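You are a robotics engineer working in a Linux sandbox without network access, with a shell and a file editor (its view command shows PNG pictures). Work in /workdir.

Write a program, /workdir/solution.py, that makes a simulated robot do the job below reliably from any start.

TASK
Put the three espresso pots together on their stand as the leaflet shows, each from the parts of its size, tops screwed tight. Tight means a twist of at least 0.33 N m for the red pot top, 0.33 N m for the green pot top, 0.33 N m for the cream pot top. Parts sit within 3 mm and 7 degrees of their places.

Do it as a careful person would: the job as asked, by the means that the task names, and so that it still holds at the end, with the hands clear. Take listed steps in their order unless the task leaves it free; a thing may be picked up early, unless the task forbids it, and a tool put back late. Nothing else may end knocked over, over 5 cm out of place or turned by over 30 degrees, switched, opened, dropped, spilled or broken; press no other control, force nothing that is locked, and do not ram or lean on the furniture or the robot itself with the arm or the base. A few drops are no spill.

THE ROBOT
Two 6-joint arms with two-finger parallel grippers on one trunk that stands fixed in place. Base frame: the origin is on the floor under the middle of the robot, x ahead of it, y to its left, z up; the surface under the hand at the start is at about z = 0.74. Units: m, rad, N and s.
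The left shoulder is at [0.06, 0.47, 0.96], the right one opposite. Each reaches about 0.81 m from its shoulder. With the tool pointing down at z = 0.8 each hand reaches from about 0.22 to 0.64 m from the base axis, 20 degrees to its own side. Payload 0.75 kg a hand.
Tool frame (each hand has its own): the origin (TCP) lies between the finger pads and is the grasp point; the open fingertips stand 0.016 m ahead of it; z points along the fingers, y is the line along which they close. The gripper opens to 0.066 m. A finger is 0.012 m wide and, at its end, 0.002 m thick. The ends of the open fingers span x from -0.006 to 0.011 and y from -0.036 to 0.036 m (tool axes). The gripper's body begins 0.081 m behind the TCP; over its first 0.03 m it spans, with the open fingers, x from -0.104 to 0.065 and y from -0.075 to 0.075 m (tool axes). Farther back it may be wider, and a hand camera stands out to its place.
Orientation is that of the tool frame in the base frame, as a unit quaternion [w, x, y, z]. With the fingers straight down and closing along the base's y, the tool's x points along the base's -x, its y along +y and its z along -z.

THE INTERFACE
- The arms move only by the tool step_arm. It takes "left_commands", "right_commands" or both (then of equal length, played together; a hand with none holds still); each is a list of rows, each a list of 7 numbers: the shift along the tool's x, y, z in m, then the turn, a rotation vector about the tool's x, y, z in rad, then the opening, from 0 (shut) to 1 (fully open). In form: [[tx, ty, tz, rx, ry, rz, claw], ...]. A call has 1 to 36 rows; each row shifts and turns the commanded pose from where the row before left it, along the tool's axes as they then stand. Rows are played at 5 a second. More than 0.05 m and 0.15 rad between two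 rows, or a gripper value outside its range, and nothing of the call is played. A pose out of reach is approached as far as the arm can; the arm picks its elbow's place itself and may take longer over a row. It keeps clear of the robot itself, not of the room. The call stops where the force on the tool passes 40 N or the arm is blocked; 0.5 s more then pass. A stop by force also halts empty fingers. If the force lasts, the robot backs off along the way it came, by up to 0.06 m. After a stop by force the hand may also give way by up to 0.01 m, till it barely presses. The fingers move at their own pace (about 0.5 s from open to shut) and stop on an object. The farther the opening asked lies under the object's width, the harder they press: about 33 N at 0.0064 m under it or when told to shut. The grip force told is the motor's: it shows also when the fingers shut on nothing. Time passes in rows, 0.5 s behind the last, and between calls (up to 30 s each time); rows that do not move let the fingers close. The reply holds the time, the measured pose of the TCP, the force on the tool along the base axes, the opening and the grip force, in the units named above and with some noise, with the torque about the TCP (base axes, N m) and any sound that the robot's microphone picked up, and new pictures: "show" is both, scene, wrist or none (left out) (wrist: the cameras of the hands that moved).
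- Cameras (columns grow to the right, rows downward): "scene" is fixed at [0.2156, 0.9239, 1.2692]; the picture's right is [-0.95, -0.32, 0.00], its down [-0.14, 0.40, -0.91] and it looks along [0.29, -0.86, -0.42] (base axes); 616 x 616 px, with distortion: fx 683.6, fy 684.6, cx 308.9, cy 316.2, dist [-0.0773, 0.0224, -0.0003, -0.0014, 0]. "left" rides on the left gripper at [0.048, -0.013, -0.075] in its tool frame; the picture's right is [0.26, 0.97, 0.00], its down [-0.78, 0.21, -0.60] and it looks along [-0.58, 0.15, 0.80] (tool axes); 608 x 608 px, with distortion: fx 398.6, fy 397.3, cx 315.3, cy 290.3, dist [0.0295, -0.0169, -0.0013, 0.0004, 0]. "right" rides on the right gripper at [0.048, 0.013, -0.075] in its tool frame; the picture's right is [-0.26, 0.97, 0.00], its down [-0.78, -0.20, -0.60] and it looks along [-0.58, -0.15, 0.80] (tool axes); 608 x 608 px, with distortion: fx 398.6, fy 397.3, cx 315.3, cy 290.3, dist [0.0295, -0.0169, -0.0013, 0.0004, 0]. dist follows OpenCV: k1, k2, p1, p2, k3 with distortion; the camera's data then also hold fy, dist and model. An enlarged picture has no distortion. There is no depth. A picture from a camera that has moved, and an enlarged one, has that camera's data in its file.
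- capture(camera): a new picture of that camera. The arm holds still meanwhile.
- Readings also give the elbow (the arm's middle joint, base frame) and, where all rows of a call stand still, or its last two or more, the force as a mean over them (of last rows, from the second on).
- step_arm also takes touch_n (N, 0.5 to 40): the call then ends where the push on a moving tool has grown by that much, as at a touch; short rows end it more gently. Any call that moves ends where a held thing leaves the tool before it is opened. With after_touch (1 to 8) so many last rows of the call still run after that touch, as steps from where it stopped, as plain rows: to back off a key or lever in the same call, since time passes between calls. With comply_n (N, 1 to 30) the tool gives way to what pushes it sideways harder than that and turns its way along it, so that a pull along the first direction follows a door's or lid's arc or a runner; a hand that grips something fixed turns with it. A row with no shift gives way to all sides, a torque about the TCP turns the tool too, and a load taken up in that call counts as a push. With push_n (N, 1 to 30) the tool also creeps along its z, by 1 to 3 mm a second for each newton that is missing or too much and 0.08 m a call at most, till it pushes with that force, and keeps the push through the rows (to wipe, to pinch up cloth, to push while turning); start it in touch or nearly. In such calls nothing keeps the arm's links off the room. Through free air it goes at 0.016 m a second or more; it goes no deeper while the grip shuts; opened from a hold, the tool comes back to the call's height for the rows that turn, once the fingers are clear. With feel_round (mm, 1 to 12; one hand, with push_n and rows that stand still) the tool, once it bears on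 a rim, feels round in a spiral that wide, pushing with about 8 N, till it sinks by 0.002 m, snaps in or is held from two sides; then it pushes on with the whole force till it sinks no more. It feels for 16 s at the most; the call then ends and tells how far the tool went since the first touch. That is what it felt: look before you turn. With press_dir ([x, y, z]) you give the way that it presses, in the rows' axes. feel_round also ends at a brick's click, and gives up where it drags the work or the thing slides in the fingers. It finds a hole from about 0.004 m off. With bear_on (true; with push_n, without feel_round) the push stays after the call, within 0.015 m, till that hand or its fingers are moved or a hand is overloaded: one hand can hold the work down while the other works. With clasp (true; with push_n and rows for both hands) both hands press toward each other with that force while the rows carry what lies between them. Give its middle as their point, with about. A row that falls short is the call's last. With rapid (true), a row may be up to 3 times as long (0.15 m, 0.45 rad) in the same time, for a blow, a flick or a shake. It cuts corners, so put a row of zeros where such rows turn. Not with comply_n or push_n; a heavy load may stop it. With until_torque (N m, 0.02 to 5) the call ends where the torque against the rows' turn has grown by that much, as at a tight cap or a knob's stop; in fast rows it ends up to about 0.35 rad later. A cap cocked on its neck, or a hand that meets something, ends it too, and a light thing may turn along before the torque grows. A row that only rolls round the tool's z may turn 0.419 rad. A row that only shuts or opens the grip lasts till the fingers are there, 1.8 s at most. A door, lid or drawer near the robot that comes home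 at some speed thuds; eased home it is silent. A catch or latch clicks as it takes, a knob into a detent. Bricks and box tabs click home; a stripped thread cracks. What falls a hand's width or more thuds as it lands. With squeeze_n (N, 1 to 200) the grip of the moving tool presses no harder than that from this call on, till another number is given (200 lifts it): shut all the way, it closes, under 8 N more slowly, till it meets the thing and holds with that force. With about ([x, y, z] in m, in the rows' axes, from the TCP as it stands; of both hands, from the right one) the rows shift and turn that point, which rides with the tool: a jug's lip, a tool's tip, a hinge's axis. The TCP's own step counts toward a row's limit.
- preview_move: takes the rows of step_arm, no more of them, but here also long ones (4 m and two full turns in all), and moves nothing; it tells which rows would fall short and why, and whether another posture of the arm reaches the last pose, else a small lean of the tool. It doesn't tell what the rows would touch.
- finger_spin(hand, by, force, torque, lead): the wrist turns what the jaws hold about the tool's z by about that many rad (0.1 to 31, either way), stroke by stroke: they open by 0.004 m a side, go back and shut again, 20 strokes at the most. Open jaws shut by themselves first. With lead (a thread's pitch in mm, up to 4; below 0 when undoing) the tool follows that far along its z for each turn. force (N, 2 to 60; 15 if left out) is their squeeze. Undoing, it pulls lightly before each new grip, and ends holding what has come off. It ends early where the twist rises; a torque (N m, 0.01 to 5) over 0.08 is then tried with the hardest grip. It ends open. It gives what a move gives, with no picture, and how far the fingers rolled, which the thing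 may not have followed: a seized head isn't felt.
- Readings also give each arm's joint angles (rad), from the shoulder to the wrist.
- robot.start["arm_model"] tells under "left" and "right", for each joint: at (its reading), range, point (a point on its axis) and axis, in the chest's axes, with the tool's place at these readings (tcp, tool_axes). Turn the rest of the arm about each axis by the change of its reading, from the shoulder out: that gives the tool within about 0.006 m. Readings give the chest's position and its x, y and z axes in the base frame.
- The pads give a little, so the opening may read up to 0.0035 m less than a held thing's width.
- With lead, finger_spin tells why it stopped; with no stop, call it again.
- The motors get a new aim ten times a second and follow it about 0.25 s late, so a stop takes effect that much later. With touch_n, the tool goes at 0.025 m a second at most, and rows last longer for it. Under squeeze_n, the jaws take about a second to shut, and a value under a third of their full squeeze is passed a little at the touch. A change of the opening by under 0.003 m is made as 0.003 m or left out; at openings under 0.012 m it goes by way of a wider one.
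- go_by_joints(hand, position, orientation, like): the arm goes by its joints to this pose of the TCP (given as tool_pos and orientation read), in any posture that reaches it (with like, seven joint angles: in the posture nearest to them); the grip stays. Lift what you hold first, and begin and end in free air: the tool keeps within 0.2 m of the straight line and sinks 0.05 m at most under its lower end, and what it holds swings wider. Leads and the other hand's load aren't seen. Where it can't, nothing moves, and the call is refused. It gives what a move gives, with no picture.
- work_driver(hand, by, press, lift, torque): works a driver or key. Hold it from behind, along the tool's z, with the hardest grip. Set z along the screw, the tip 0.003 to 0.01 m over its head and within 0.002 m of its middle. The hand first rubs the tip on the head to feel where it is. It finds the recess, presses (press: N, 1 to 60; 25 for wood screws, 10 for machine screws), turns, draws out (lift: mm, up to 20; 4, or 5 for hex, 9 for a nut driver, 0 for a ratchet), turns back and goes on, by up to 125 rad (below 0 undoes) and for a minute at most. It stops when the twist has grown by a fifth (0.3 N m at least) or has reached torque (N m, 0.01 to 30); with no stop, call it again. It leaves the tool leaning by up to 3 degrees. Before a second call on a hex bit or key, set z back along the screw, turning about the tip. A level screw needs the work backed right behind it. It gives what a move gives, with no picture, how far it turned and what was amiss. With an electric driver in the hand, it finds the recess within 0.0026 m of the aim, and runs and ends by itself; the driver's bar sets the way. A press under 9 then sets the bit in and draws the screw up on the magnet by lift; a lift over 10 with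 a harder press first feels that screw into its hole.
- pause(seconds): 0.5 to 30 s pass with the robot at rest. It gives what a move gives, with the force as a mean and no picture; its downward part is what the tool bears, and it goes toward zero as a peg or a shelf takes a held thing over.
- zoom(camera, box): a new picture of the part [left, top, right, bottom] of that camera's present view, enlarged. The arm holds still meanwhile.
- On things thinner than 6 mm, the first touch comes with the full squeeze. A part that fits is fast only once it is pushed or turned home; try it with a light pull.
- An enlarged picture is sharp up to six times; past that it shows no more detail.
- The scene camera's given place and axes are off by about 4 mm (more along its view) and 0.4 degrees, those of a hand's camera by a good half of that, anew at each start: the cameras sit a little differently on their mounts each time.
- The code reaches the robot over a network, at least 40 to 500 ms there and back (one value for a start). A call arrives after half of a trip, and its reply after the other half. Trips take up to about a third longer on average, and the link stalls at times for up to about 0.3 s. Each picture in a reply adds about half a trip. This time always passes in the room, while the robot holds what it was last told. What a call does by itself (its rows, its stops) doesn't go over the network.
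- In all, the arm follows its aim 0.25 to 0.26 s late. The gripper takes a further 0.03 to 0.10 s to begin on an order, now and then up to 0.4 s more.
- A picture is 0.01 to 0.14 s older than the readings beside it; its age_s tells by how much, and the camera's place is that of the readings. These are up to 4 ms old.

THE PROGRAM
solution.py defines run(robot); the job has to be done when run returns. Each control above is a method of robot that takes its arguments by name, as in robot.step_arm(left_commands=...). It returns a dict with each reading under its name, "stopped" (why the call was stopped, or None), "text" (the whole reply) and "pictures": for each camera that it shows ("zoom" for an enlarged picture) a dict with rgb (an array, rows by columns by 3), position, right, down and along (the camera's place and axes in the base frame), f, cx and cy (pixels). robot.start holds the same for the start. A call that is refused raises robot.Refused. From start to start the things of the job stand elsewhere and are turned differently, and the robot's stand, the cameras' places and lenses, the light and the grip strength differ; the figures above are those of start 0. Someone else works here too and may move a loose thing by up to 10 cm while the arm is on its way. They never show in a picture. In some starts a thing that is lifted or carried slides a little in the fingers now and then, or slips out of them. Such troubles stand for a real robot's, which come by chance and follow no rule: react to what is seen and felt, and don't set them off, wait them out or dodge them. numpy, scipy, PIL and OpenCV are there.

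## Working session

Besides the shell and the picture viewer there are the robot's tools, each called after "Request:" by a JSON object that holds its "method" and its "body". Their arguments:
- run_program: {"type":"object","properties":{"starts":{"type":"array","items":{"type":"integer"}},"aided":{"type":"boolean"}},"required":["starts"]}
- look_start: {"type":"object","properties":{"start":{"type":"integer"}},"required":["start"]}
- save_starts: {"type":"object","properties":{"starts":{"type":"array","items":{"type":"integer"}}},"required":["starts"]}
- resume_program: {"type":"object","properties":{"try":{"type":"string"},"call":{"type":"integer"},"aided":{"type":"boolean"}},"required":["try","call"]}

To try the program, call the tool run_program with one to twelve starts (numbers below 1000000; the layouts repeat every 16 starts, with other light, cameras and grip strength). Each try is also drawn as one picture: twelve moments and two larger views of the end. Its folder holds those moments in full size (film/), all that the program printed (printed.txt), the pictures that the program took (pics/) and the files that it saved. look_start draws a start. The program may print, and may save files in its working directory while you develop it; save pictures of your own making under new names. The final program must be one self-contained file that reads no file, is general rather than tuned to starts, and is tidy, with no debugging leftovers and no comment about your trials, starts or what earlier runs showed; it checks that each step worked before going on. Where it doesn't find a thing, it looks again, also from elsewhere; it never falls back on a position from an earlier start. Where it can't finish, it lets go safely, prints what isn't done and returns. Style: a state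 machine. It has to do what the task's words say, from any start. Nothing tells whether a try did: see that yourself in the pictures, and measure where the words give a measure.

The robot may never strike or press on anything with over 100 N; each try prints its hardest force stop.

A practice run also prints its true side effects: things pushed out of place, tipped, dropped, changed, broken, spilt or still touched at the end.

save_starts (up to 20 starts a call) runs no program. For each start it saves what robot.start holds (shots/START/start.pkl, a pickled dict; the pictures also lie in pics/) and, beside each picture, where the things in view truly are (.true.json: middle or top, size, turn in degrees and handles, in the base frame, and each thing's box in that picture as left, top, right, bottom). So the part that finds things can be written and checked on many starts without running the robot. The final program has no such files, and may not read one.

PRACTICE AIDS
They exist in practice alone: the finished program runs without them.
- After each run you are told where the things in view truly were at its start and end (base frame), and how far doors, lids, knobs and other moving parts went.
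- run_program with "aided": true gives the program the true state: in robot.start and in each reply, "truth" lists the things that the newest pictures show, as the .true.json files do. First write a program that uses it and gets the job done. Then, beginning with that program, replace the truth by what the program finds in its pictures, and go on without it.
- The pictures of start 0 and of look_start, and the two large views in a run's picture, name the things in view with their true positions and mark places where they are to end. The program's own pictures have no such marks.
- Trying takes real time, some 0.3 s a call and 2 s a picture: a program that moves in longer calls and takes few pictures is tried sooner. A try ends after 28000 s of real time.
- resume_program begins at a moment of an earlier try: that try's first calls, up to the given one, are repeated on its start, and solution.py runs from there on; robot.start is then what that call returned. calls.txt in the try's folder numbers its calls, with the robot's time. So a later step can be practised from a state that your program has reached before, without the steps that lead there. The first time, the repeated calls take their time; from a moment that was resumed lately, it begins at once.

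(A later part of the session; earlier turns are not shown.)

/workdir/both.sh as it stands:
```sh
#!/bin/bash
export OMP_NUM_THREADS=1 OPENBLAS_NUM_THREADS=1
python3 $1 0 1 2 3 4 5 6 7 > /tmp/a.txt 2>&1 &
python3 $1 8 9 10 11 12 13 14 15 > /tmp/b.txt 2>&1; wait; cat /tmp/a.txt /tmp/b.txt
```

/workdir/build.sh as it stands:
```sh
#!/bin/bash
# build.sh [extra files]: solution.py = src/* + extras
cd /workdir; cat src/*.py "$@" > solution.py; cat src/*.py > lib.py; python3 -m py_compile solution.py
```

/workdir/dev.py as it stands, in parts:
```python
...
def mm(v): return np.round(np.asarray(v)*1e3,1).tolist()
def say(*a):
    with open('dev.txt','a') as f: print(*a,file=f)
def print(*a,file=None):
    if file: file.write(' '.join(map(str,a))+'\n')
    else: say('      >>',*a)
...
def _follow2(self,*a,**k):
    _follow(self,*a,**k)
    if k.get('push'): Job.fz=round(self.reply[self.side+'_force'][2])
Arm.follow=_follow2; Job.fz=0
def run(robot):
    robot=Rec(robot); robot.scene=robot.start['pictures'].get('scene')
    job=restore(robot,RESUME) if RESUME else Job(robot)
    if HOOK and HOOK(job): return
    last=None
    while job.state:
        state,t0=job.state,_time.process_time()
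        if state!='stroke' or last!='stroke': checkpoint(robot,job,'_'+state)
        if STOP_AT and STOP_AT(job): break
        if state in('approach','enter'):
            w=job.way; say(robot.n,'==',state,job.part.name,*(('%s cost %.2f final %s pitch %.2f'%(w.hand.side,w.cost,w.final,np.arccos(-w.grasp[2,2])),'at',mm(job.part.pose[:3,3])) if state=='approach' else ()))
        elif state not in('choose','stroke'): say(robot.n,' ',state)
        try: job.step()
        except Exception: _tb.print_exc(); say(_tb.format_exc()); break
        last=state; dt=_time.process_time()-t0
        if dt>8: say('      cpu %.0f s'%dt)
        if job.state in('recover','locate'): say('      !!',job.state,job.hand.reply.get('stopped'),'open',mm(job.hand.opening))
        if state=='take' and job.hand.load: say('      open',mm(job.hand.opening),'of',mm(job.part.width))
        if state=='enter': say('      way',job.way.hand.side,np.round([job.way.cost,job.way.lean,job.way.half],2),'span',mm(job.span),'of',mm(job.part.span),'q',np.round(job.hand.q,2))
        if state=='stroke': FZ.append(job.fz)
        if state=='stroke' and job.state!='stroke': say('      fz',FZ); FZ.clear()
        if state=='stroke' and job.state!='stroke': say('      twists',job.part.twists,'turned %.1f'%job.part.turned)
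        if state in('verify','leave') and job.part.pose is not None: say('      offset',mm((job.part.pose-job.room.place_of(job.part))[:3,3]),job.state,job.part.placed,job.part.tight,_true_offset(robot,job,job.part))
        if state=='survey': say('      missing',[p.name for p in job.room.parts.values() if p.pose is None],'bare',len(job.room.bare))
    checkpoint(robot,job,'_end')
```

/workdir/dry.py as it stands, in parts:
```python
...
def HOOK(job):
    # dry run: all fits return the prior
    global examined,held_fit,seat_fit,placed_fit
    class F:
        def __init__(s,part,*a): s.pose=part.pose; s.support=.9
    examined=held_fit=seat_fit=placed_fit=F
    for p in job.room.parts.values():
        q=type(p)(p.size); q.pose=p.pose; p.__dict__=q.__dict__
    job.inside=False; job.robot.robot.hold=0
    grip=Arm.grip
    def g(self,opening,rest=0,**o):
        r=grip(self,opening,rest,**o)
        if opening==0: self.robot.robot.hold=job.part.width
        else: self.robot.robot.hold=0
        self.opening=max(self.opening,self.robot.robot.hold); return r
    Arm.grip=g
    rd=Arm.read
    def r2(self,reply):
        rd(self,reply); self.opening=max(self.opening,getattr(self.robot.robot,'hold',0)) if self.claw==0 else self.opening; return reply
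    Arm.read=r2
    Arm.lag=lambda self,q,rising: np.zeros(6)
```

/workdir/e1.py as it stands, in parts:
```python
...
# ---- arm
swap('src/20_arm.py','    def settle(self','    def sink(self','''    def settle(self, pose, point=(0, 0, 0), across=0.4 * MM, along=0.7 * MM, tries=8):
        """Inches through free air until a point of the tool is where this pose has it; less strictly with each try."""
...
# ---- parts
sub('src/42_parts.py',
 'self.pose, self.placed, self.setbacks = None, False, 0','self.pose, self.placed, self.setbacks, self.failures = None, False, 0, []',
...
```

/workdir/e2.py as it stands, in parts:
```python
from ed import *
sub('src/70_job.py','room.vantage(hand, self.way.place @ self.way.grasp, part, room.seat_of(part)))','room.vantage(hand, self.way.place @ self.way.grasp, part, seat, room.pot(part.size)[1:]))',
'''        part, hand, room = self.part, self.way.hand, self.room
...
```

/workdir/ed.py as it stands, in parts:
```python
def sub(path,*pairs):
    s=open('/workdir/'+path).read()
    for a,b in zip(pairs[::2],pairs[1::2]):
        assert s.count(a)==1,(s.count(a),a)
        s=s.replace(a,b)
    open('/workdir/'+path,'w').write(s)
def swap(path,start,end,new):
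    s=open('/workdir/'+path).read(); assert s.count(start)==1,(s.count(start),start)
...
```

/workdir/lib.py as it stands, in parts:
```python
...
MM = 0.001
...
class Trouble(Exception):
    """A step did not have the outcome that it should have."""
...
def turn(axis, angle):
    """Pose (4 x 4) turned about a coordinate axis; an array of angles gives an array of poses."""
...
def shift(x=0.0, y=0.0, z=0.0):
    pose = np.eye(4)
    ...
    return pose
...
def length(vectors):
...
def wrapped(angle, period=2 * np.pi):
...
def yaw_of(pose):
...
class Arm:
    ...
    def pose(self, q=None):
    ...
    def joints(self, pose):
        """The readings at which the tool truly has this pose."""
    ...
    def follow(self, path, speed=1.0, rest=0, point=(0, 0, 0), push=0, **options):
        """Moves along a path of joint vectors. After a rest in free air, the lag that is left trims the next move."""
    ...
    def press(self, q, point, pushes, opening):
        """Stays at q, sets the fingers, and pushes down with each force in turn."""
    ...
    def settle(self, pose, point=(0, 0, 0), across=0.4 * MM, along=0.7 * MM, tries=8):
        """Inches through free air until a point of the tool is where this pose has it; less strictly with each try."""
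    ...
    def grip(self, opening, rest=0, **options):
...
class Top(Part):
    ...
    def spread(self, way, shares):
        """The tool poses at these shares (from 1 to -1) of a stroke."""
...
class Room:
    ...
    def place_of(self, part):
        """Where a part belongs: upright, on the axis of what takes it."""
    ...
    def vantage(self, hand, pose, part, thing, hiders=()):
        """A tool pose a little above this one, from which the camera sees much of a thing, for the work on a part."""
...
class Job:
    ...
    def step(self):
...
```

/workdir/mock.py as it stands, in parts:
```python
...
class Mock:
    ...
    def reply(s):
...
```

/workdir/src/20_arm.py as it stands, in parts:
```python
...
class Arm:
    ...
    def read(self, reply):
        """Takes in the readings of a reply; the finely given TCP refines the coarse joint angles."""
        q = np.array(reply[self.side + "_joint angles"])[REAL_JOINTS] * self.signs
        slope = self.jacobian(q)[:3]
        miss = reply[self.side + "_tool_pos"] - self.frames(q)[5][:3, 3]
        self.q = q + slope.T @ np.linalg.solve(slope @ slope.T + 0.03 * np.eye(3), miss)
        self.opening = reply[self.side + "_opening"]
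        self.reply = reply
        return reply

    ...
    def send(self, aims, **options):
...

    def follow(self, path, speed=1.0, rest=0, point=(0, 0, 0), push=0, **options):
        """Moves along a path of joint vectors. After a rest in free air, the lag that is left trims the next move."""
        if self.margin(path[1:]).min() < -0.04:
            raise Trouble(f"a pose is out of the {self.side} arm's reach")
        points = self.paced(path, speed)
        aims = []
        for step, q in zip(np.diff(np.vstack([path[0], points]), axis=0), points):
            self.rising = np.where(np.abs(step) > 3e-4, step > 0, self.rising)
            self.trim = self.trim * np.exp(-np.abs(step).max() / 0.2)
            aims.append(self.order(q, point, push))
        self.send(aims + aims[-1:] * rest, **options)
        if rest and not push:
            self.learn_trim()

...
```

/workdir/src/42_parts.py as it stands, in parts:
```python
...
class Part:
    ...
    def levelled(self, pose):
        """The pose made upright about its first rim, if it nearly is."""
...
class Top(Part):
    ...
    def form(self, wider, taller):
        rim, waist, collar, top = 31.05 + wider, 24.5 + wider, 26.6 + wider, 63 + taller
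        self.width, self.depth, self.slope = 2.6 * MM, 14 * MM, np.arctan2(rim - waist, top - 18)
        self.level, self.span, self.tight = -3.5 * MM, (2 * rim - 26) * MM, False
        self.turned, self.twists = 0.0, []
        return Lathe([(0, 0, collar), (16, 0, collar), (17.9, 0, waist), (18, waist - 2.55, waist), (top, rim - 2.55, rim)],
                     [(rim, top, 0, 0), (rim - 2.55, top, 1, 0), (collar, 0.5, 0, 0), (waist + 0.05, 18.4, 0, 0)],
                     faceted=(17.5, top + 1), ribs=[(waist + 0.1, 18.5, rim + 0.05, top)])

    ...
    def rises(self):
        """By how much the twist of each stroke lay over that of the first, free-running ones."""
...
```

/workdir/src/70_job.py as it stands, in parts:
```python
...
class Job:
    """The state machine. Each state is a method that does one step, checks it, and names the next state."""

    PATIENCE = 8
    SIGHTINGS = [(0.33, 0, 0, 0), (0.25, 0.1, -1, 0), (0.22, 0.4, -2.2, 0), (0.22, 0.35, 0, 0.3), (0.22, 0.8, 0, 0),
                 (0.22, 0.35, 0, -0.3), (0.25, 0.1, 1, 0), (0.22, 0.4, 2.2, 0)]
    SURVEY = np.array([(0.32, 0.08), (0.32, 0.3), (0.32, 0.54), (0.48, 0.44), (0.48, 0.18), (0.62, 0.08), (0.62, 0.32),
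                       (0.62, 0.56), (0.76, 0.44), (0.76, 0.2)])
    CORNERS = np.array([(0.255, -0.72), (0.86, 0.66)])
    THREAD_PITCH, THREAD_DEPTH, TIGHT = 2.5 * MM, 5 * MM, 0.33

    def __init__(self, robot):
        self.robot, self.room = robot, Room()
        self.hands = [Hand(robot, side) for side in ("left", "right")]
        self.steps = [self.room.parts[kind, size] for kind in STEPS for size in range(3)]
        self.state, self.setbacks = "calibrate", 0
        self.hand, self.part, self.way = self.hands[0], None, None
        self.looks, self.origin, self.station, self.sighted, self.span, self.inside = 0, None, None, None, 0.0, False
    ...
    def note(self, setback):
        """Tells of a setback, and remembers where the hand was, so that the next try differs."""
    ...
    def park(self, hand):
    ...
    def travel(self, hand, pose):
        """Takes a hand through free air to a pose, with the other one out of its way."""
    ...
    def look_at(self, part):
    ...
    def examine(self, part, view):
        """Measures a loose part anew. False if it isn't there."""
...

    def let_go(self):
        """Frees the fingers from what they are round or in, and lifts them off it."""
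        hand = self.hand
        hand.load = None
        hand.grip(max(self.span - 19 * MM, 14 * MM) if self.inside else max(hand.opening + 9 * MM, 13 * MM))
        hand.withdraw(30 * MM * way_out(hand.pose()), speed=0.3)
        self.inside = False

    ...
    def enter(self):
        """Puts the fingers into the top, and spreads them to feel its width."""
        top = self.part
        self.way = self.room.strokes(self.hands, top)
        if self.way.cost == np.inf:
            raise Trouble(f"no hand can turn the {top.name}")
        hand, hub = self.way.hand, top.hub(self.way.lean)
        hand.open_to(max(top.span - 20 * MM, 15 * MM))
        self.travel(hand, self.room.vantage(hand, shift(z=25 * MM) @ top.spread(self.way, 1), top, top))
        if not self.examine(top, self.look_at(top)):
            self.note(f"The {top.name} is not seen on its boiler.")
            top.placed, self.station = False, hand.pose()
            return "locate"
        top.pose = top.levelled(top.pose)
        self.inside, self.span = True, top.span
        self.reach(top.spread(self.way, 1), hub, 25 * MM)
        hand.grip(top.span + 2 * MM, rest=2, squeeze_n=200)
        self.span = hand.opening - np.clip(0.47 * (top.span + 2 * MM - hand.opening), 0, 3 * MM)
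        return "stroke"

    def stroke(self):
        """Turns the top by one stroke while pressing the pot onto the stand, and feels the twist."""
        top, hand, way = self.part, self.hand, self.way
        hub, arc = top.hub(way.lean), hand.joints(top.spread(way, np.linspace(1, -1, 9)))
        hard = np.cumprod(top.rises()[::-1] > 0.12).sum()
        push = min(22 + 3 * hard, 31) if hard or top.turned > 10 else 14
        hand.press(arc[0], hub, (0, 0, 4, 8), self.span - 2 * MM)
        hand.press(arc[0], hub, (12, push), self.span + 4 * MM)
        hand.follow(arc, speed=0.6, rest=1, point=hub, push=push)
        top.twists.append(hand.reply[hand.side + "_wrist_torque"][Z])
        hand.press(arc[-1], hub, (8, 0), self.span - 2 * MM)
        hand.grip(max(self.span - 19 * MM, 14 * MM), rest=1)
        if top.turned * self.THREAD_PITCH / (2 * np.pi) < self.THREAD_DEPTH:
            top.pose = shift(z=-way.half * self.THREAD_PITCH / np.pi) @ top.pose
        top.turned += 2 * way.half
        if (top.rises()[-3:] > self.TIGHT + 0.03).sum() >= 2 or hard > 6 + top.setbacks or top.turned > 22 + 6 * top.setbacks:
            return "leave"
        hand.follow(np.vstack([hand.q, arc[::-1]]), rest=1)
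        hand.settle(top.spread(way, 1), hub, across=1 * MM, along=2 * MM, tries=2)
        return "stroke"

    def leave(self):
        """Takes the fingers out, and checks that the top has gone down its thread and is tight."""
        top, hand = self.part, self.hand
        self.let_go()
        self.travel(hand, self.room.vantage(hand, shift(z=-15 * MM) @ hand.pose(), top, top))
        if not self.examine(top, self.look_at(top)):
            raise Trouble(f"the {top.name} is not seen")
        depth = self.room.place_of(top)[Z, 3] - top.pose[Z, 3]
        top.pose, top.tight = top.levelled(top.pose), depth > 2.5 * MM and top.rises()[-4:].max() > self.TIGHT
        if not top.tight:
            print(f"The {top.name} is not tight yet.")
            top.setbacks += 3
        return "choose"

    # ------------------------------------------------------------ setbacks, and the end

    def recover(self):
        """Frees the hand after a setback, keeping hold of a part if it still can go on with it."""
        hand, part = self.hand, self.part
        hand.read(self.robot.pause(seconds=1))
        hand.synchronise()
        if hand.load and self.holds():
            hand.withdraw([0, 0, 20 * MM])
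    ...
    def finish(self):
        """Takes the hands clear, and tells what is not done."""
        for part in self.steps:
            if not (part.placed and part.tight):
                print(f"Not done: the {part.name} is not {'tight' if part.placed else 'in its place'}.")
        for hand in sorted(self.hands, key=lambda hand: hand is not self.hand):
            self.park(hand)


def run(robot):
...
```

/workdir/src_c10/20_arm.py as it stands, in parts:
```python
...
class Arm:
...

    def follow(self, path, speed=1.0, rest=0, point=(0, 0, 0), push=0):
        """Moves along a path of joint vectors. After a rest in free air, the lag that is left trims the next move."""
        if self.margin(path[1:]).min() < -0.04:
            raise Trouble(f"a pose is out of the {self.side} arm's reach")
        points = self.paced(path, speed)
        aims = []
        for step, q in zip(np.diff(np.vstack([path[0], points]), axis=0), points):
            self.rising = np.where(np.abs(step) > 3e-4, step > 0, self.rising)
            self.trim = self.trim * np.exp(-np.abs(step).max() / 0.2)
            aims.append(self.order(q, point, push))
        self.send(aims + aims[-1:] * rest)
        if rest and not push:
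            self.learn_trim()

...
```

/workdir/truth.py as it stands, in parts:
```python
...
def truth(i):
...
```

```bash
cd /workdir; python3 - <<'E'
import json
for l in open('runs/046_start38/log.jsonl'):
    d=json.loads(l)
    if d['n'] in (699,700,701,702,703,784,785,786,799,800,801,806,807,808,813,814,815,816):
        for t in d.get('truth') or []:
            if t['name'] in('small pot boiler','red pot top'): print(d['n'],{k:v for k,v in t.items() if k not in('box','size')})
E
```

```text
699 {'name': 'small pot boiler', 'centre': [0.618, -0.12, 0.777], 'yaw': -83.0, 'tilt': 0, 'foot_top_z': [0.752, 0.802]}
700 {'name': 'small pot boiler', 'centre': [0.617, -0.12, 0.777], 'yaw': -83.0, 'tilt': 0, 'foot_top_z': [0.752, 0.802]}
701 {'name': 'small pot boiler', 'centre': [0.617, -0.121, 0.777], 'yaw': -86.0, 'tilt': 0, 'foot_top_z': [0.752, 0.802]}
702 {'name': 'small pot boiler', 'centre': [0.617, -0.121, 0.777], 'yaw': -86.0, 'tilt': 0, 'foot_top_z': [0.752, 0.802]}
703 {'name': 'small pot boiler', 'centre': [0.617, -0.121, 0.777], 'yaw': -86.0, 'tilt': 0, 'foot_top_z': [0.752, 0.802]}
784 {'name': 'small pot boiler', 'centre': [0.615, -0.122, 0.777], 'yaw': -95.0, 'tilt': 0, 'foot_top_z': [0.752, 0.802]}
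785 {'name': 'small pot boiler', 'centre': [0.613, -0.122, 0.778], 'yaw': -96.0, 'tilt': 2, 'foot_top_z': [0.751, 0.805]}
786 {'name': 'small pot boiler', 'centre': [0.614, -0.121, 0.777], 'yaw': -95.0, 'tilt': 0, 'foot_top_z': [0.752, 0.802]}
799 {'name': 'small pot boiler', 'centre': [0.614, -0.121, 0.777], 'yaw': -97.0, 'tilt': 0, 'foot_top_z': [0.752, 0.802]}
800 {'name': 'small pot boiler', 'centre': [0.612, -0.122, 0.778], 'yaw': -98.0, 'tilt': 3, 'foot_top_z': [0.751, 0.806]}
801 {'name': 'small pot boiler', 'centre': [0.613, -0.121, 0.777], 'yaw': -97.0, 'tilt': 0, 'foot_top_z': [0.752, 0.802]}
806 {'name': 'small pot boiler', 'centre': [0.614, -0.121, 0.777], 'yaw': -97.0, 'tilt': 0, 'foot_top_z': [0.752, 0.802]}
807 {'name': 'small pot boiler', 'centre': [0.613, -0.122, 0.778], 'yaw': -110.0, 'tilt': 2, 'foot_top_z': [0.751, 0.805]}
808 {'name': 'small pot boiler', 'centre': [0.614, -0.122, 0.778], 'yaw': -109.0, 'tilt': 2, 'foot_top_z': [0.752, 0.804]}
813 {'name': 'small pot boiler', 'centre': [0.615, -0.122, 0.777], 'yaw': -109.0, 'tilt': 0, 'foot_top_z': [0.752, 0.802]}
814 {'name': 'small pot boiler', 'centre': [0.614, -0.121, 0.777], 'yaw': -108.0, 'tilt': 0, 'foot_top_z': [0.752, 0.802]}
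815 {'name': 'small pot boiler', 'centre': [0.614, -0.121, 0.777], 'yaw': -108.0, 'tilt': 0, 'foot_top_z': [0.752, 0.802]}
816 {'name': 'small pot boiler', 'centre': [0.614, -0.121, 0.777], 'yaw': -108.0, 'tilt': 0, 'foot_top_z': [0.752, 0.802]}
```

```bash
cd /workdir; cat > e_hook.py <<'E'

RESUME='043_start38/ck0691_enter.pkl'
def upgrade(job):
    for p in job.room.parts.values():
        q=type(p)(p.size)
        for k in('pose','placed','tight','setbacks'): setattr(q,k,getattr(p,k))
        p.__dict__=q.__dict__
    job.room.left_end=.7; job.station=job.sighted=None
def HOOK(job):
    upgrade(job); job.step(); hand,top,way=job.hand,job.part,job.way
    say('span',mm(job.span),mm(hand.opening),way.lean,way.half)
    def yaw(): t=job.robot.truth.get(('boiler',top.size),{}); return '%s/%s'%(t.get('yaw'),t.get('tilt'))
    ts=[.3,.35,.4,.45,.5,.6,.33,.36,.4,.3,.5,.7]; stops=0; drift=np.zeros(3)
    while ts:
        hub, poses = top.hub(way.lean), top.spread(way, np.linspace(1, -1, 9))
        arc=hand.joints(shift(*drift)@poses)
        push=min(14+1.5*top.turned,24)
        T=ts.pop(0) if top.turned>13 else .3
        hand.press(hand.joints(poses[0]), hub, (0, 0, 4, 8), job.span - 2 * MM); o0=hand.opening
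        hand.press(arc[0], hub, (12, push), job.span + 3 * MM); o1=hand.opening; f0=hand.reply[hand.side+'_force']; t0=hand.reply[hand.side+'_wrist_torque']; y0=yaw(); h0=yaw_of(hand.pose()@turn(Y,way.lean-np.pi)); m0=mm(-hand.miss(top.spread(way,1),hub)[:3])
        stop=''
        try: hand.follow(arc, speed=0.6, rest=1, point=hub, push=push, until_torque=T)
        except Trouble as t: stop=str(t); stops+=1
        got=wrapped(h0-yaw_of(hand.pose()@turn(Y,way.lean-np.pi)))
        miss=hand.miss(poses[-1],hub)[:3]
        say(job.robot.n,'T',T,'t %.1f got %.2f'%(top.turned,got),'o',mm([o0,o1,hand.opening]),'F0',f0,t0[2],'F',hand.reply[hand.side+'_force'],hand.reply[hand.side+'_wrist_torque'][2],'hub',m0,mm(-miss),'d',mm(drift[:2]),'b',y0,yaw(),stop[38:70])
        if not stop:
            drift[:2]=np.clip(drift[:2]+.6*miss[:2],-8*MM,8*MM)
            hand.press(hand.joints(poses[-1]), hub, (8, 0), job.span - 2 * MM)
        hand.grip(max(job.span - 19 * MM, 14 * MM), rest=1)
        if top.turned * job.THREAD_PITCH / (2 * np.pi) < job.THREAD_DEPTH:
            top.pose = shift(z=-got * job.THREAD_PITCH / 2 / np.pi) @ top.pose
        top.turned += got
        if hand.opening>job.span-8*MM: say('STUCK'); break
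        back=hand.joints(poses[:1+int(np.clip(got/2/way.half*8,0,8))][::-1])
        hand.follow(np.vstack([hand.q, back]), rest=1)
        hand.settle(top.spread(way, 1), hub, across=1 * MM, along=2 * MM, tries=2)
    return True
E
./build.sh dev.py e_hook.py
```

```text
(no output)
```

Request:
{"method": "resume_program", "body": {"try": "043_start38", "call": 691, "aided": true}}

```text
start 38: the program ran to its end; ended at 1511 s after 204 calls; force stops 0; side effects: none; picture: runs/047_start38/film.png
truly, at the start (base frame, m): pot stand middle [0.556, -0.052, 0.749], turned 94.0 degrees; small pot boiler middle [0.497, 0.152, 0.773], turned -92.0 degrees; small coffee basket middle [0.704, -0.402, 0.763], turned 66.0 degrees; small gasket middle [0.458, -0.41, 0.757], turned -90.0 degrees; small filter disc middle [0.378, -0.498, 0.757], turned -90.0 degrees; red pot lid middle [0.54, -0.322, 0.764], turned -90.0 degrees; medium pot boiler middle [0.598, 0.166, 0.777], turned 63.0 degrees; medium coffee basket middle [0.62, -0.41, 0.777], turned -90.0 degrees; medium gasket middle [0.458, -0.498, 0.757], turned -90.0 degrees; medium filter disc middle [0.378, -0.322, 0.757], turned -90.0 degrees; green pot lid middle [0.637, -0.632, 0.756], turned 87.0 degrees; large pot boiler middle [0.377, 0.177, 0.781], turned -178.0 degrees; large coffee basket middle [0.439, -0.61, 0.771], turned -132.0 degrees; large gasket middle [0.458, -0.322, 0.757], turned -90.0 degrees; large filter disc middle [0.378, -0.41, 0.757], turned -90.0 degrees; cream pot lid middle [0.54, -0.41, 0.764], turned -90.0 degrees
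truly, at the end (base frame, m): pot stand middle [0.556, -0.051, 0.749], turned 93.0 degrees; small pot boiler middle [0.615, -0.119, 0.777], turned 154.0 degrees; red pot lid middle [0.545, -0.321, 0.764], turned -90.0 degrees; medium pot boiler middle [0.604, 0.02, 0.781], turned 21.0 degrees; medium coffee basket middle [0.604, 0.02, 0.787], turned -5.0 degrees; medium gasket middle [0.604, 0.02, 0.813], turned 20.0 degrees; medium filter disc middle [0.603, 0.02, 0.814], turned -100.0 degrees; green pot lid middle [0.637, -0.632, 0.756], turned 87.0 degrees; large pot boiler middle [0.501, -0.054, 0.785], turned 112.0 degrees; large gasket middle [0.501, -0.054, 0.821], turned -114.0 degrees; large filter disc middle [0.501, -0.055, 0.822], turned -4.0 degrees; cream pot lid middle [0.545, -0.409, 0.764], turned -90.0 degrees; red pot top middle [0.618, -0.11, 0.825], turned 74.0 degrees; green pot top middle [0.585, 0.307, 0.783], turned -109.0 degrees; cream pot top middle [0.738, 0.312, 0.779], turned 93.0 degrees; espresso pot set leaflet middle [0.799, -0.064, 0.873], turned -87.0 degrees
```

```bash
cd /workdir; cat runs/047_start38/dev.txt | cut -c1-330; cat runs/047_start38/printed.txt
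```

```text
      examined 693 small top n184 sup 0.76 [0.1, 0.3, 0.0] tilt 0.4
span 33.1 34.7 0.8 0.42
701 T 0.3 t 0.0 got 0.84 o [30.4, 31.1, 31.7] F0 [16.5, 7.3, 17.1] 0.26 F [-6.4, -8.6, 13.7] 0.26 hub [-1.9, -0.9, -2.4] [-1.8, -1.2, -1.9] d [0.0, 0.0] b -83.0/1 -86.0/1 
709 T 0.3 t 0.8 got 0.84 o [31.3, 31.5, 32.0] F0 [-6.1, -2.6, 14.9] -0.23 F [-5.2, -5.5, 15.3] 0.24 hub [-0.5, -0.0, -2.5] [-1.3, -1.6, -2.3] d [1.1, 0.7] b -86.0/0 -87.0/1 
715 T 0.3 t 1.7 got 0.85 o [31.3, 31.5, 32.2] F0 [-13.0, -6.8, 15.8] -0.23 F [-7.5, -8.9, 16.1] 0.29 hub [-0.7, 0.1, -2.6] [-0.0, -1.6, -2.1] d [1.8, 1.6] b -87.0/0 -88.0/0 
721 T 0.3 t 2.5 got 0.85 o [30.6, 31.5, 32.0] F0 [-13.9, -7.3, 17.3] -0.3 F [-5.7, -7.6, 16.9] 0.24 hub [-0.9, -0.0, -2.6] [-0.3, -1.6, -2.5] d [1.9, 2.6] b -88.0/0 -89.0/0 
728 T 0.3 t 3.4 got 0.85 o [31.3, 33.4, 34.3] F0 [-8.0, -4.3, 20.5] -0.06 F [-8.2, -8.8, 19.9] 0.27 hub [-0.3, 0.2, -2.0] [-0.3, -1.3, -1.7] d [2.1, 3.6] b -89.0/0 -90.0/0 
735 T 0.3 t 4.2 got 0.86 o [31.3, 32.2, 33.4] F0 [-13.4, -8.9, 20.8] -0.35 F [-9.5, -10.5, 19.4] 0.26 hub [1.2, 0.6, -2.2] [-0.5, -1.5, -2.3] d [2.2, 4.3] b -90.0/1 -92.0/0 
742 T 0.3 t 5.1 got 0.86 o [30.6, 31.7, 33.4] F0 [-17.2, -9.8, 22.5] -0.29 F [-10.4, -12.7, 20.4] 0.27 hub [1.6, 1.2, -2.5] [-0.1, -0.8, -2.0] d [2.5, 5.2] b -92.0/1 -94.0/0 
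749 T 0.3 t 6.0 got 0.86 o [30.6, 32.2, 33.8] F0 [-13.7, -8.2, 23.5] -0.32 F [-12.2, -12.2, 22.8] 0.26 hub [0.6, 1.1, -2.4] [-0.3, -0.4, -1.8] d [2.5, 5.7] b -95.0/0 -96.0/0 
756 T 0.3 t 6.8 got 0.86 o [31.1, 33.4, 33.6] F0 [-17.8, -10.3, 25.3] -0.22 F [-12.8, -12.8, 22.9] 0.3 hub [0.7, 1.0, -1.4] [-0.3, -0.4, -1.5] d [2.7, 5.9] b -95.0/1 -97.0/0 
763 T 0.3 t 7.7 got 0.87 o [30.6, 31.5, 32.0] F0 [-12.2, -6.9, 24.2] -0.27 F [-12.5, -13.3, 24.0] 0.28 hub [0.7, 1.6, -2.3] [-0.3, -0.1, -2.6] d [2.9, 6.2] b -97.0/1 -98.0/0 
770 T 0.3 t 8.5 got 0.86 o [30.8, 33.6, 33.4] F0 [-17.9, -9.6, 23.9] -0.27 F [-14.6, -14.1, 23.4] 0.24 hub [0.3, 1.9, -1.3] [-0.3, 0.4, -2.0] d [3.1, 6.3] b -98.0/1 -100.0/0 
777 T 0.3 t 9.4 got 0.86 o [31.5, 32.7, 33.1] F0 [-11.3, -6.5, 25.3] -0.17 F [-11.8, -12.6, 24.2] 0.28 hub [0.9, 1.6, -1.8] [-0.0, 0.2, -2.2] d [3.3, 6.0] b -99.0/1 -101.0/0 
784 T 0.3 t 10.3 got 0.86 o [30.6, 32.4, 32.9] F0 [-15.1, -8.5, 23.8] -0.26 F [-13.2, -12.4, 23.9] 0.3 hub [2.9, 2.3, -1.0] [0.2, 0.8, -2.1] d [3.4, 5.9] b -101.0/2 -104.0/0 
790 T 0.3 t 11.1 got 0.87 o [31.5, 33.4, 33.6] F0 [-18.3, -10.8, 23.2] -0.28 F [-13.5, -13.2, 25.5] 0.27 hub [-0.9, 1.3, -1.3] [-0.9, 1.0, -1.4] d [3.2, 5.4] b -104.0/0 -105.0/0 
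796 T 0.3 t 12.0 got 0.85 o [31.5, 34.3, 34.5] F0 [-18.6, -11.8, 26.4] -0.2 F [-15.6, -13.5, 25.7] 0.3 hub [1.6, 1.3, -0.0] [-0.8, 0.9, -0.7] d [3.8, 4.9] b -104.0/2 -105.0/0 
803 T 0.3 t 12.8 got 0.85 o [31.1, 34.3, 33.8] F0 [-8.2, -6.3, 29.4] -0.09 F [-14.6, -13.8, 26.0] 0.41 hub [2.0, 1.8, -0.5] [-0.1, 0.8, -1.2] d [4.3, 4.3] b -105.0/1 -124.0/0 
810 T 0.3 t 13.7 got 0.84 o [30.6, 34.5, 33.1] F0 [-17.3, -9.0, 23.8] -0.37 F [-14.8, -12.8, 25.3] 0.34 hub [3.5, 0.9, 0.2] [-0.5, 0.9, -1.8] d [4.3, 3.8] b -123.0/2 -161.0/0 
817 T 0.35 t 14.5 got 0.29 o [31.3, 33.1, 34.5] F0 [-15.0, -7.5, 24.3] -0.33 F [0.1, 0.2, -0.1] -0.02 hub [0.9, 0.9, -0.9] [-1.3, -0.4, -0.7] d [4.6, 3.3] b -160.0/1 -174.0/0 row 7 (right hand): the torque g
823 T 0.4 t 14.8 got 0.85 o [30.8, 32.4, 33.8] F0 [-12.7, -7.2, 24.6] -0.29 F [-4.7, -3.1, 17.2] 0.36 hub [0.1, 0.2, -2.3] [-0.5, 1.1, -1.1] d [4.6, 3.3] b -174.0/0 154.0/0 
830 T 0.45 t 15.7 got 0.86 o [30.8, 33.6, 34.0] F0 [-17.1, -7.6, 24.5] -0.32 F [-10.7, -8.8, 16.3] 0.31 hub [1.5, 1.2, -0.8] [0.3, -1.1, -0.8] d [4.9, 2.6] b 155.0/1 108.0/0 
838 T 0.5 t 16.5 got 0.86 o [31.5, 32.4, 32.9] F0 [-18.3, -10.2, 23.5] -0.33 F [-11.9, -10.1, 18.0] 0.3 hub [1.4, 1.2, -1.6] [-0.7, 1.0, -1.8] d [4.7, 3.3] b 108.0/1 60.0/0 
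846 T 0.6 t 17.4 got 0.87 o [31.3, 33.4, 34.5] F0 [-18.2, -7.3, 21.8] -0.19 F [-11.0, -7.7, 17.6] 0.48 hub [-0.9, 2.5, -1.7] [-0.2, 1.8, -0.8] d [5.2, 2.7] b 60.0/0 22.0/0 
854 T 0.33 t 18.3 got 0.87 o [31.5, 35.7, 34.7] F0 [-15.5, -5.2, 25.8] -0.28 F [-13.2, -10.9, 16.9] 0.48 hub [-0.2, 0.0, 0.1] [0.0, 0.1, -1.1] d [5.3, 1.6] b 23.0/1 -14.0/0 
862 T 0.36 t 19.1 got 0.85 o [31.1, 33.1, 34.3] F0 [-9.5, -3.1, 24.3] -0.24 F [-14.4, -11.2, 17.9] 0.39 hub [0.8, 1.2, -2.2] [-0.9, 1.3, -1.1] d [5.3, 1.5] b -14.0/1 -46.0/0 
869 T 0.4 t 20.0 got 0.86 o [30.6, 34.5, 33.8] F0 [-3.4, -1.0, 25.0] -0.12 F [-11.1, -9.9, 16.8] 0.3 hub [1.2, 1.0, -0.5] [-0.0, 0.6, -1.2] d [5.8, 0.7] b -45.0/2 -89.0/0 
876 T 0.3 t 20.8 got 0.86 o [31.3, 33.6, 34.3] F0 [-16.2, -7.2, 23.7] -0.27 F [-11.9, -9.2, 19.4] 0.32 hub [2.1, -0.7, -0.7] [0.5, -1.2, -1.3] d [5.9, 0.4] b -89.0/2 -124.0/0 
883 T 0.5 t 21.7 got 0.85 o [31.3, 33.1, 34.3] F0 [-18.9, -9.0, 24.1] -0.45 F [-13.1, -9.9, 18.4] 0.26 hub [1.0, 0.6, -2.1] [0.1, 1.1, -1.1] d [5.6, 1.1] b -123.0/1 -159.0/0 
891 T 0.7 t 22.5 got 0.86 o [30.6, 31.1, 31.7] F0 [-17.4, -6.5, 23.3] -0.32 F [-16.4, -11.7, 18.3] 0.45 hub [-0.7, 0.7, -2.4] [-0.9, 1.5, -1.8] d [5.5, 0.4] b -158.0/0 154.0/1 
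```

```bash
cd /workdir; python3 - <<'E'
import json,glob
col={'red':'small','green':'medium','cream':'large'}
for run in sorted(glob.glob('runs/0[234]*')):
    try: D=[json.loads(l) for l in open(run+'/log.jsonl')]
    except: continue
    for c,s in col.items():
        out=[];last=None
        for d in D:
            T={t['name']:t for t in d.get('truth') or []}
            a,b=T.get(c+' pot top'),T.get(s+' pot boiler')
            if a and b and abs(a['centre'][0]-b['centre'][0])<.02 and abs(a['centre'][1]-b['centre'][1])<.02 and d['call']=='step_arm':
                side='left' if 'left_commands' in d['kw'] else 'right'
                if d[side+'_force'][2]>6 and d['kw'][side+'_commands']>=8:
                    out.append('%d/%d:%.2f@%d'%((a['yaw']-b['yaw'])%360,b['yaw'],d[side+'_wrist_torque'][2],d[side+'_force'][2]))
        if len(out)>3: print(run[5:],s,' '.join(out[-9:]))
E
python3 - <<'E'
import json
for l in open('/workdir/runs/047_start38/log.jsonl'):
    d=json.loads(l)
    if d['n']==693: print([ (t['name']) for t in d['truth']]); print(d['truth'][0])
E
```

```text
036_start0 large 30/-74:0.27@22 342/-77:0.36@21 310/-90:0.59@22 306/-134:0.72@19 305/-178:0.88@22 305/138:0.83@23 304/94:0.79@22 304/49:0.66@22 303/8:0.75@21
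041_start0 small 323/170:0.11@13 267/170:0.10@12 215/167:0.11@12 159/166:0.11@12 105/164:0.14@13 49/164:0.20@19 355/163:0.11@19 329/136:0.49@21 327/95:0.54@20
043_start0 medium 166/72:0.11@10 63/71:0.09@9 320/71:0.08@9 218/70:0.09@10 115/69:0.12@10 12/69:0.12@9 269/69:0.25@16 255/-18:0.54@19 254/-117:0.73@21
047_start38 small 283/108:0.31@16 283/60:0.30@18 282/22:0.48@17 281/-14:0.48@16 281/-46:0.39@17 281/-89:0.30@16 280/-124:0.32@19 280/-159:0.26@18 280/154:0.45@18
['pot stand', 'small pot boiler', 'red pot lid', 'medium pot boiler', 'medium coffee basket', 'medium gasket', 'medium filter disc', 'green pot lid', 'large pot boiler', 'large gasket', 'large filter disc', 'cream pot lid', 'red pot top', 'green pot top', 'cream pot top', 'espresso pot set leaflet']
{'name': 'pot stand', 'centre': [0.557, -0.052, 0.749], 'size': [0.25, 0.217, 0.018], 'yaw': 94.0, 'tilt': 0, 'foot_top_z': [0.74, 0.758]}
```

```bash
cd /workdir; python3 - <<'E'
import json,glob
col={'red':'small','green':'medium','cream':'large'}
for run in sorted(glob.glob('runs/0[34]*')):
    try: D=[json.loads(l) for l in open(run+'/log.jsonl')]
    except: continue
    for c,s in col.items():
        out=[];last=None
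        for d in D:
            T={t['name']:t for t in d.get('truth') or []}
            a,b=T.get(c+' pot top'),T.get(s+' pot boiler')
            if a and b and abs(a['centre'][0]-b['centre'][0])<.02 and abs(a['centre'][1]-b['centre'][1])<.02 and a['centre'][2]<b['centre'][2]+.072:
                r=(int((a['yaw']-b['yaw'])%360),round((a['foot_top_z'][0]-b['foot_top_z'][1])*1e3))
                if r!=last: out.append('%d:%d,%d'%(d['n'],*r))
                last=r
        if len(out)>1: print(run[5:],s,' '.join(out[:4]),'...',' '.join(out[4:][-3:]))
E
```

```text
035_start0 large 471:321,-4 472:320,-5 474:275,-4 476:275,-5 ... 477:275,-4
036_start0 large 471:321,-4 475:274,-4 477:273,-5 478:273,-4 ... 626:305,-9 627:304,-9 643:303,-9
041_start0 small 850:342,10 852:341,9 853:341,6 854:343,5 ... 1173:327,-11 1177:327,-10 1178:327,-9
043_start0 medium 521:267,3 524:267,2 527:268,3 528:267,2 ... 605:254,-11 606:253,-10 607:253,-9
045_start35 small 761:327,-9 762:326,-9 770:325,-9 771:326,-9 ... 
047_start38 small 692:299,-4 700:299,-5 701:254,-6 702:254,-4 ... 891:280,-11 892:280,-10 893:280,-9
```

```bash
cd /workdir; grep -h -A3 ' leave' runs/043_start*/dev.txt | grep offset | cut -c1-70; cat > e3.py <<'E'
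from ed import *
sub('src/42_parts.py','self.turned, self.twists = 0.0, []','self.turned, self.twists, self.push, self.drift = 0.0, [], 14, 0.0')
sub('src/20_arm.py','''        self.opening = reply[self.side + "_opening"]
''','''        self.opening, self.force = reply[self.side + "_opening"], length(reply[self.side + "_force"])
        self.twist = reply[self.side + "_wrist_torque"][Z]
''','rest=0, point=(0, 0, 0), push=0, **options):','rest=0, point=(0, 0, 0), push=0):',
    'self.send(aims + aims[-1:] * rest, **options)','self.send(aims + aims[-1:] * rest)')
sub('src/70_job.py','THREAD_PITCH, THREAD_DEPTH, TIGHT = 2.5 * MM, 5 * MM, 0.33','THREAD_LEAD, THREAD_DEPTH, TIGHT, AMPLE_TURN = 2.5 * MM / (2 * np.pi), 5 * MM, 0.33, 18.5',
 '''        hand.grip(max(self.span - 19 * MM, 14 * MM) if self.inside else max(hand.opening + 9 * MM, 13 * MM))
        hand.withdraw''','''        if self.inside:
            self.draw_in()
        else:
            hand.grip(max(hand.opening + 9 * MM, 13 * MM))
        hand.withdraw''',
 '''    def let_go(self):
''','''    def draw_in(self):
        """Draws the fingers together inside a top, and checks that they have come off its wall."""
        opening = max(self.span - 19 * MM, 14 * MM)
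        for rest in (1, 8):
            self.hand.grip(opening, rest)
            if self.hand.opening < opening + 6 * MM:
                return
        raise Trouble(f"the fingers are caught in the {self.part.name}")

    def let_go(self):
''',
 '''        top.pose = top.levelled(top.pose)
        self.inside''','''        top.pose, top.drift = top.levelled(top.pose), 0.0
        top.turned, top.push = min(top.turned, self.AMPLE_TURN - 2.5), min(top.push, 20)
        self.inside''',
 '''        for hand in sorted(self.hands, key=lambda hand: hand is not self.hand):
            self.park(hand)
''','''        for hand in sorted(self.hands, key=lambda hand: hand is not self.hand):
            if hand is not self.hand or not self.inside:
                self.park(hand)
''')
swap('src/70_job.py','    def stroke(self','    # ------------------------------------------------------------ setbacks','''    def stroke(self):
        """Turns the top by one stroke and feels the twist. The push lets the boiler slip on the stand only when it is tight."""
        top, hand, way = self.part, self.hand, self.way
        hub, poses, ahead = top.hub(way.lean), top.spread(way, np.linspace(1, -1, 9)), turn(Z, way.heading)[:3, X]
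        offsets = np.array([shift(*share * top.drift * ahead) for share in np.linspace(0.4, 1, 9)])
        arc, pressed = hand.joints(poses), hand.joints(offsets @ poses)
        hand.press(arc[0], hub, (0, 0, 4, 8), self.span - 2 * MM)
        hand.press(pressed[0], hub, (12, top.push), self.span + 3 * MM)
        strain = hand.force
        hand.follow(pressed, speed=0.6, rest=1, point=hub, push=top.push)
        miss, strain = hand.miss(poses[-1], hub)[:3], max(strain, hand.force)
        if miss[Z] < -10 * MM:
            raise Trouble(f"the fingers have lost the {top.name}")
        top.twists.append(hand.twist)
        hand.press(arc[-1], hub, (8, 0), self.span - 2 * MM)
        self.draw_in()
        if top.turned * self.THREAD_LEAD < self.THREAD_DEPTH:
            top.pose = shift(z=-2 * way.half * self.THREAD_LEAD) @ top.pose
        top.turned += 2 * way.half
        if (top.rises()[-3:] > self.TIGHT + 0.03).sum() >= 2 or top.turned > self.AMPLE_TURN + 3 * (way.lean < 0.4):
            return "leave"
        top.drift = np.clip(top.drift + 0.6 * miss @ ahead, -8 * MM, 8 * MM)
        if top.turned > 8 and top.push < 21 or top.turned > 13.5 and strain < 31:
            top.push = min(top.push + 3, 31)
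        elif strain > 37:
            top.push -= 2
        hand.follow(np.vstack([hand.q, arc[::-1]]), rest=1)
        hand.settle(top.spread(way, 1), hub, across=1 * MM, along=2 * MM, tries=2)
        return "stroke"

    def leave(self):
        """Takes the fingers out, and checks that the top has gone down its thread and is tight."""
        top, hand = self.part, self.hand
        self.let_go()
        self.travel(hand, self.room.vantage(hand, shift(z=-15 * MM) @ hand.pose(), top, top))
        if not self.examine(top, self.look_at(top)):
            raise Trouble(f"the {top.name} is not seen")
        depth = self.room.place_of(top)[Z, 3] - top.pose[Z, 3]
        twisted = top.rises()[-4:].max() > self.TIGHT or top.turned > self.AMPLE_TURN
        top.pose, top.tight = top.levelled(top.pose), depth > 3 * MM and twisted
        if not top.tight:
            self.note(f"The {top.name} is not tight yet.")
            top.setbacks, top.placed = top.setbacks + 2, depth > 0.5 * MM
            top.turned, top.twists = max(depth, 0) / self.THREAD_LEAD, []
        return "choose"

''')
sub('dev.py',"    if k.get('push'): Job.fz=round(self.reply[self.side+'_force'][2])",
 "    if k.get('push'): Job.fz='%d/%d/%d'%(k['push'],self.reply[self.side+'_force'][2],self.force)",
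 "        if state=='stroke': FZ.append(job.fz)\n",
 "        if state=='stroke': t=robot.truth.get(('boiler',job.part.size),{}); FZ.append('%s:%.0f:%s,%s'%(job.fz,job.part.drift*1e3,int(t.get('yaw',0)),t.get('tilt')))\n",
 "say('      fz',FZ)","say('      fz',*FZ)")
sub('dry.py',"job.inside=False;","job.inside=False; job.room.left_end=.7; job.station=job.sighted=None; job.hands[0].force=job.hands[1].force=0;","global examined,","global flat_fit,examined,","    examined=held_fit","    flat_fit=examined=held_fit")
E
python3 e3.py; ./build.sh dev.py dry.py; time python3 mock.py 041_start0 77; grep -v -E 'settled|sink|open ' /tmp/mock/dev.txt | tail -70 | cut -c1-150; rm /tmp/mock/dev.txt
```

```text
      offset [-2.2, -1.7, -5.3] choose True True TRUE [-6.0, 7.0, -5.0
      offset [0.3, 0.9, -4.9] choose True True 
      offset [-4.3, 0.6, -5.3] choose True True 
      offset [-2.0, 1.1, -5.7] choose True True 
      offset [-2.9, 0.8, -5.0] choose True True 
      offset [-2.7, -2.8, -5.0] choose True True 
      offset [-2.6, 0.3, -5.9] choose True True 
      offset [-1.8, -0.1, -5.6] choose True True 
      offset [-0.2, -1.4, -5.3] choose True True 
      offset [-0.4, 1.8, -5.2] choose True True 
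      offset [-0.4, 0.8, -5.3] choose True True 
      offset [0.6, 0.7, -4.7] recover True False 
      offset [0.7, 1.8, -4.9] choose True True 
      offset [1.7, -1.7, -5.3] choose True True 
      offset [-1.1, -3.8, -5.0] choose True True 
361   verify
      offset [0.0, 0.0, 0.0] choose True True TRUE [-332.0, 160.0, -36.0] tilt 0 yaw -91.0 (-286)
363 == approach large disc right cost 0.59 final True pitch 0.60 at [388.0, -347.5, 752.1]
365   take
371   carry
374   lower
379   verify
      offset [0.0, 0.0, 0.0] choose True True TRUE [-376.0, 225.0, -44.0] tilt 0 yaw -91.0 (-304)
381 == approach small top left cost 0.12 final True pitch 0.18 at [382.4, 392.6, 743.5]
381   sight
384 == approach small top left cost 0.12 final True pitch 0.18 at [382.4, 392.6, 743.5]
386   take
392   carry
394   lower
405   verify
      offset [0.0, 0.0, 0.0] choose True False TRUE [-157.0, 170.0, -47.0] tilt 0 yaw 179.0 (-330)
407 == enter small top
      way left [0.15 0.35 0.56] span 38.1 of 36.1 q [-1.    0.7   1.22  0.25  0.99 -0.68]
      fz 14/0/0:8:-152,0 14/0/0:8:-152,0 14/0/0:8:-152,0 14/0/0:8:-152,0 14/0/0:8:-152,0 14/0/0:8:-152,0 14/0/0:8:-152,0 14/0/0:8:-152,0 17/0/0:8:-152
      twists [0, 0, 0, 0, 0, 0, 0, 0, 0, 0, 0, 0, 0, 0, 0, 0, 0, 0, 0, 0] turned 22.2
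552   leave
      offset [0.0, 0.0, -5.3] choose True True TRUE [-157.0, 170.0, -47.0] tilt 0 yaw 179.0 (-479)
556 == approach medium top left cost 1.82 final True pitch 0.81 at [512.9, 337.1, 746.1]
556   sight
558 == approach medium top left cost 1.82 final True pitch 0.81 at [512.9, 337.1, 746.1]
560   align
562   take
568   carry
570   lower
581   verify
      offset [0.0, 0.0, 0.0] choose True False TRUE [-263.0, 98.0, -47.0] tilt 0 yaw 90.0 (-506)
583 == enter medium top
      way right [0.07 0.15 0.9 ] span 46.1 of 44.1 q [ 0.67  0.63  1.26  0.16  1.24 -0.98]
      fz 14/0/0:6:99,0 14/0/0:8:99,0 14/0/0:8:99,0 14/0/0:8:99,0 14/0/0:8:99,0 17/0/0:8:99,0 20/0/0:8:99,0 23/0/0:8:99,0 26/0/0:8:99,0 29/0/0:8:99,0 3
      twists [0, 0, 0, 0, 0, 0, 0, 0, 0, 0, 0, 0] turned 21.6
672   leave
      offset [0.0, 0.0, -5.0] choose True True TRUE [-263.0, 98.0, -47.0] tilt 0 yaw 90.0 (-599)
676 == approach large top left cost 1.32 final True pitch 0.71 at [623.4, 399.9, 744.0]
676   sight
679 == approach large top left cost 1.32 final True pitch 0.71 at [623.4, 399.9, 744.0]
681   take
687   carry
689   lower
700   verify
      offset [0.0, 0.0, 0.0] choose True False TRUE [253.0, 122.0, -63.0] tilt 0 yaw -68.0 (-625)
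702 == enter large top
      way right [0.48 0.75 0.42] span 54.1 of 52.1 q [ 0.63  0.76  1.13  0.67  0.74 -0.93]
      fz 14/0/0:8:-4,0 14/0/0:8:-4,0 14/0/0:8:-4,0 14/0/0:8:-4,0 14/0/0:8:-4,0 14/0/0:8:-4,0 14/0/0:8:-4,0 14/0/0:8:-4,0 14/0/0:8:-4,0 14/0/0:8:-4,0 1
      twists [0, 0, 0, 0, 0, 0, 0, 0, 0, 0, 0, 0, 0, 0, 0, 0, 0, 0, 0, 0, 0, 0, 0] turned 19.3
869   leave
      offset [0.0, 0.0, -5.0] choose True True TRUE [253.0, 122.0, -63.0] tilt 0 yaw -68.0 (-796)
873 == approach small lid right cost 0.23 final True pitch 0.40 at [574.6, -543.1, 739.7]
875   take
886   carry
889   lower
897   verify
      offset [0.0, 0.0, 0.0] choose True True TRUE [203.0, -935.0, -65.0] tilt 0 yaw -92.0 (-822)
899 == approach medium lid right cost 0.04 final True pitch 0.15 at [423.6, -555.2, 738.9]
901   take
907   carry
910   lower
931   verify
      offset [0.0, 0.0, 0.0] choose True True TRUE [-84.0, -901.0, -73.0] tilt 0 yaw 140.0 (-856)
933 == approach large lid right cost 0.69 final True pitch 0.65 at [550.5, -350.4, 746.4]
935   take
941   carry
944   lower
965   verify
      offset [0.0, 0.0, 0.0] choose True True TRUE [-70.0, -741.0, -73.0] tilt 0 yaw -91.0 (-890)
967   finish
real	0m14.057s
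user	0m13.762s
sys	0m0.408s
```

```bash
cd /workdir; ./build.sh dev.py; sed -i 's/^    out=\[\]$/    out=[]; R.left_end=max([.58]+[p.pose[1,3]+.13 for p in R.known()])/' t_plan.py; time ./both.sh t_plan.py
```

```text
0 3s Bo1 L2.7(p1.0 q0.8 1.0); To1 L2.0(p0.8 q1.7 1.0) screw R0.1 l0.10 q1.24
1 4s Ba0 L2.1(p0.9 q0.9 1.6); Ba2 R2.0(p1.0 q1.5 0.9); Ga0 L2.0(p0.8 q0.8 1.9); Di0 R2.4(p0.9 q2.1 0.8); Li1 R1.9(p0.9 q0.9 1.6); Li2 R2.1(p1.0 q1.7 0.9)
2 3s Bo0 L2.2(p1.0 q0.9 1.3)
3 8s Ga0 R2.2(p0.0 q2.1 1.3) L0.4; Di0 R2.3(p0.0 q2.4 1.3) L0.5
4 4s Bo1 L2.9(p0.7 q1.0 1.4) R0.2; To0 L1.8(p0.8 q1.8 1.0) screw R0.1 l0.00 q1.44; To1 L2.2(p0.2 q2.2 1.2) R0.3 screw R0.2 l0.50 q1.24
5 3s 
6 16s Bo0 L2.5(p0.1 q1.3 1.5) R0.6; Ba1 R7.2(p0.8 q1.3 0.6); Ga1 R3.1(p0.0 q1.9 1.4) L1.3; Di1 R3.4(p0.0 q2.1 1.4) L1.6; To0 L2.8(p0.1 q2.0 1.3) R1.0 screw R0.5 l0.75 q1.09; To1 L1.7(p0.8 q1.5 1.0) screw L1.2 l0.85 q0.82; Li1 R3.3(p0.4 q1.2 1.7) L1.3
7 16s Ba0 R4.5(p0.9 q0.8 0.7); Ba1 R1.8(p0.9 q0.9 1.1); Ba2!!; Ga0 R2.0(p0.3 q1.7 1.2) L0.1; Ga2 R2.8(p0.3 q1.4 1.2) L0.9; Di0 R2.0(p0.2 q2.1 1.2) L0.1; Di2 R2.8(p0.0 q1.8 1.3) L1.0; To1 L1.5 screw R0.7 l0.85 q1.05; To2 L1.4 screw L0.9 l0.85 q0.95; Li0 R2.2(p0.4 q1.2 1.4) L0.2; Li2 R2.9(p0.3 q1.3 1.3) L1.0
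8 3s Bo1 L2.0(p0.9 q1.3 0.9); Ba1 R2.2(p1.4 q1.0 1.4); To1 L2.2(p0.1 q1.8 1.3) R0.4 screw R0.2 l0.50 q1.19
9 15s Ba0 R4.3(p1.0 q0.9 0.8); Ba2!!; Ga0 R2.0(p0.3 q1.7 1.2) L0.1; Ga2 R3.1(p0.2 q1.5 1.2) L1.2; Di0 R2.1(p0.2 q2.1 1.2) L0.1; Di2 R3.2(p0.0 q1.8 1.3) L1.4; To2 L1.7(p0.8 q1.4 1.0) screw L1.2 l0.85 q0.81; Li0 R2.2(p0.4 q1.2 1.3) L0.2; Li2 R3.2(p0.2 q1.2 1.5) L1.3
10 3s Bo1 L1.7(p0.9 q1.4 1.0); To1 L2.0(p0.8 q2.2 0.9) screw R0.1 l0.00 q1.30; To2 L3.2(p0.5 q1.0 1.3) R0.6 screw R0.3 l0.65 q1.18
11 9s Bo1 L2.5(p1.0 q1.4 0.9); Ba2 R4.6(p0.5 q0.9 1.6) L0.3; To1 L3.6(p0.1 q1.4 1.5) R1.8(p0.7 q1.2 0.9) screw R1.2 l0.85 q0.82; Li1 R2.4(p0.9 q1.0 1.0)
12 3s To1 L1.7(p0.8 q1.3 1.1) screw R0.1 l0.20 q1.25; To2 L2.3(p0.8 q1.9 0.9) screw R0.5 l0.80 q1.13
13 3s 
14 5s Bo1 R1.8(p0.9 q0.9 1.6); Bo2 R2.0(p1.0 q0.9 1.2); To1 L4.1(p0.8 q0.9 1.4) R0.1 screw R0.1 l0.05 q1.27; To2 L2.5(p0.1 q1.3 1.3) R0.7 screw R0.4 l0.70 q1.15
15 3s 
real	0m57.338s
user	1m39.214s
sys	0m0.098s
```

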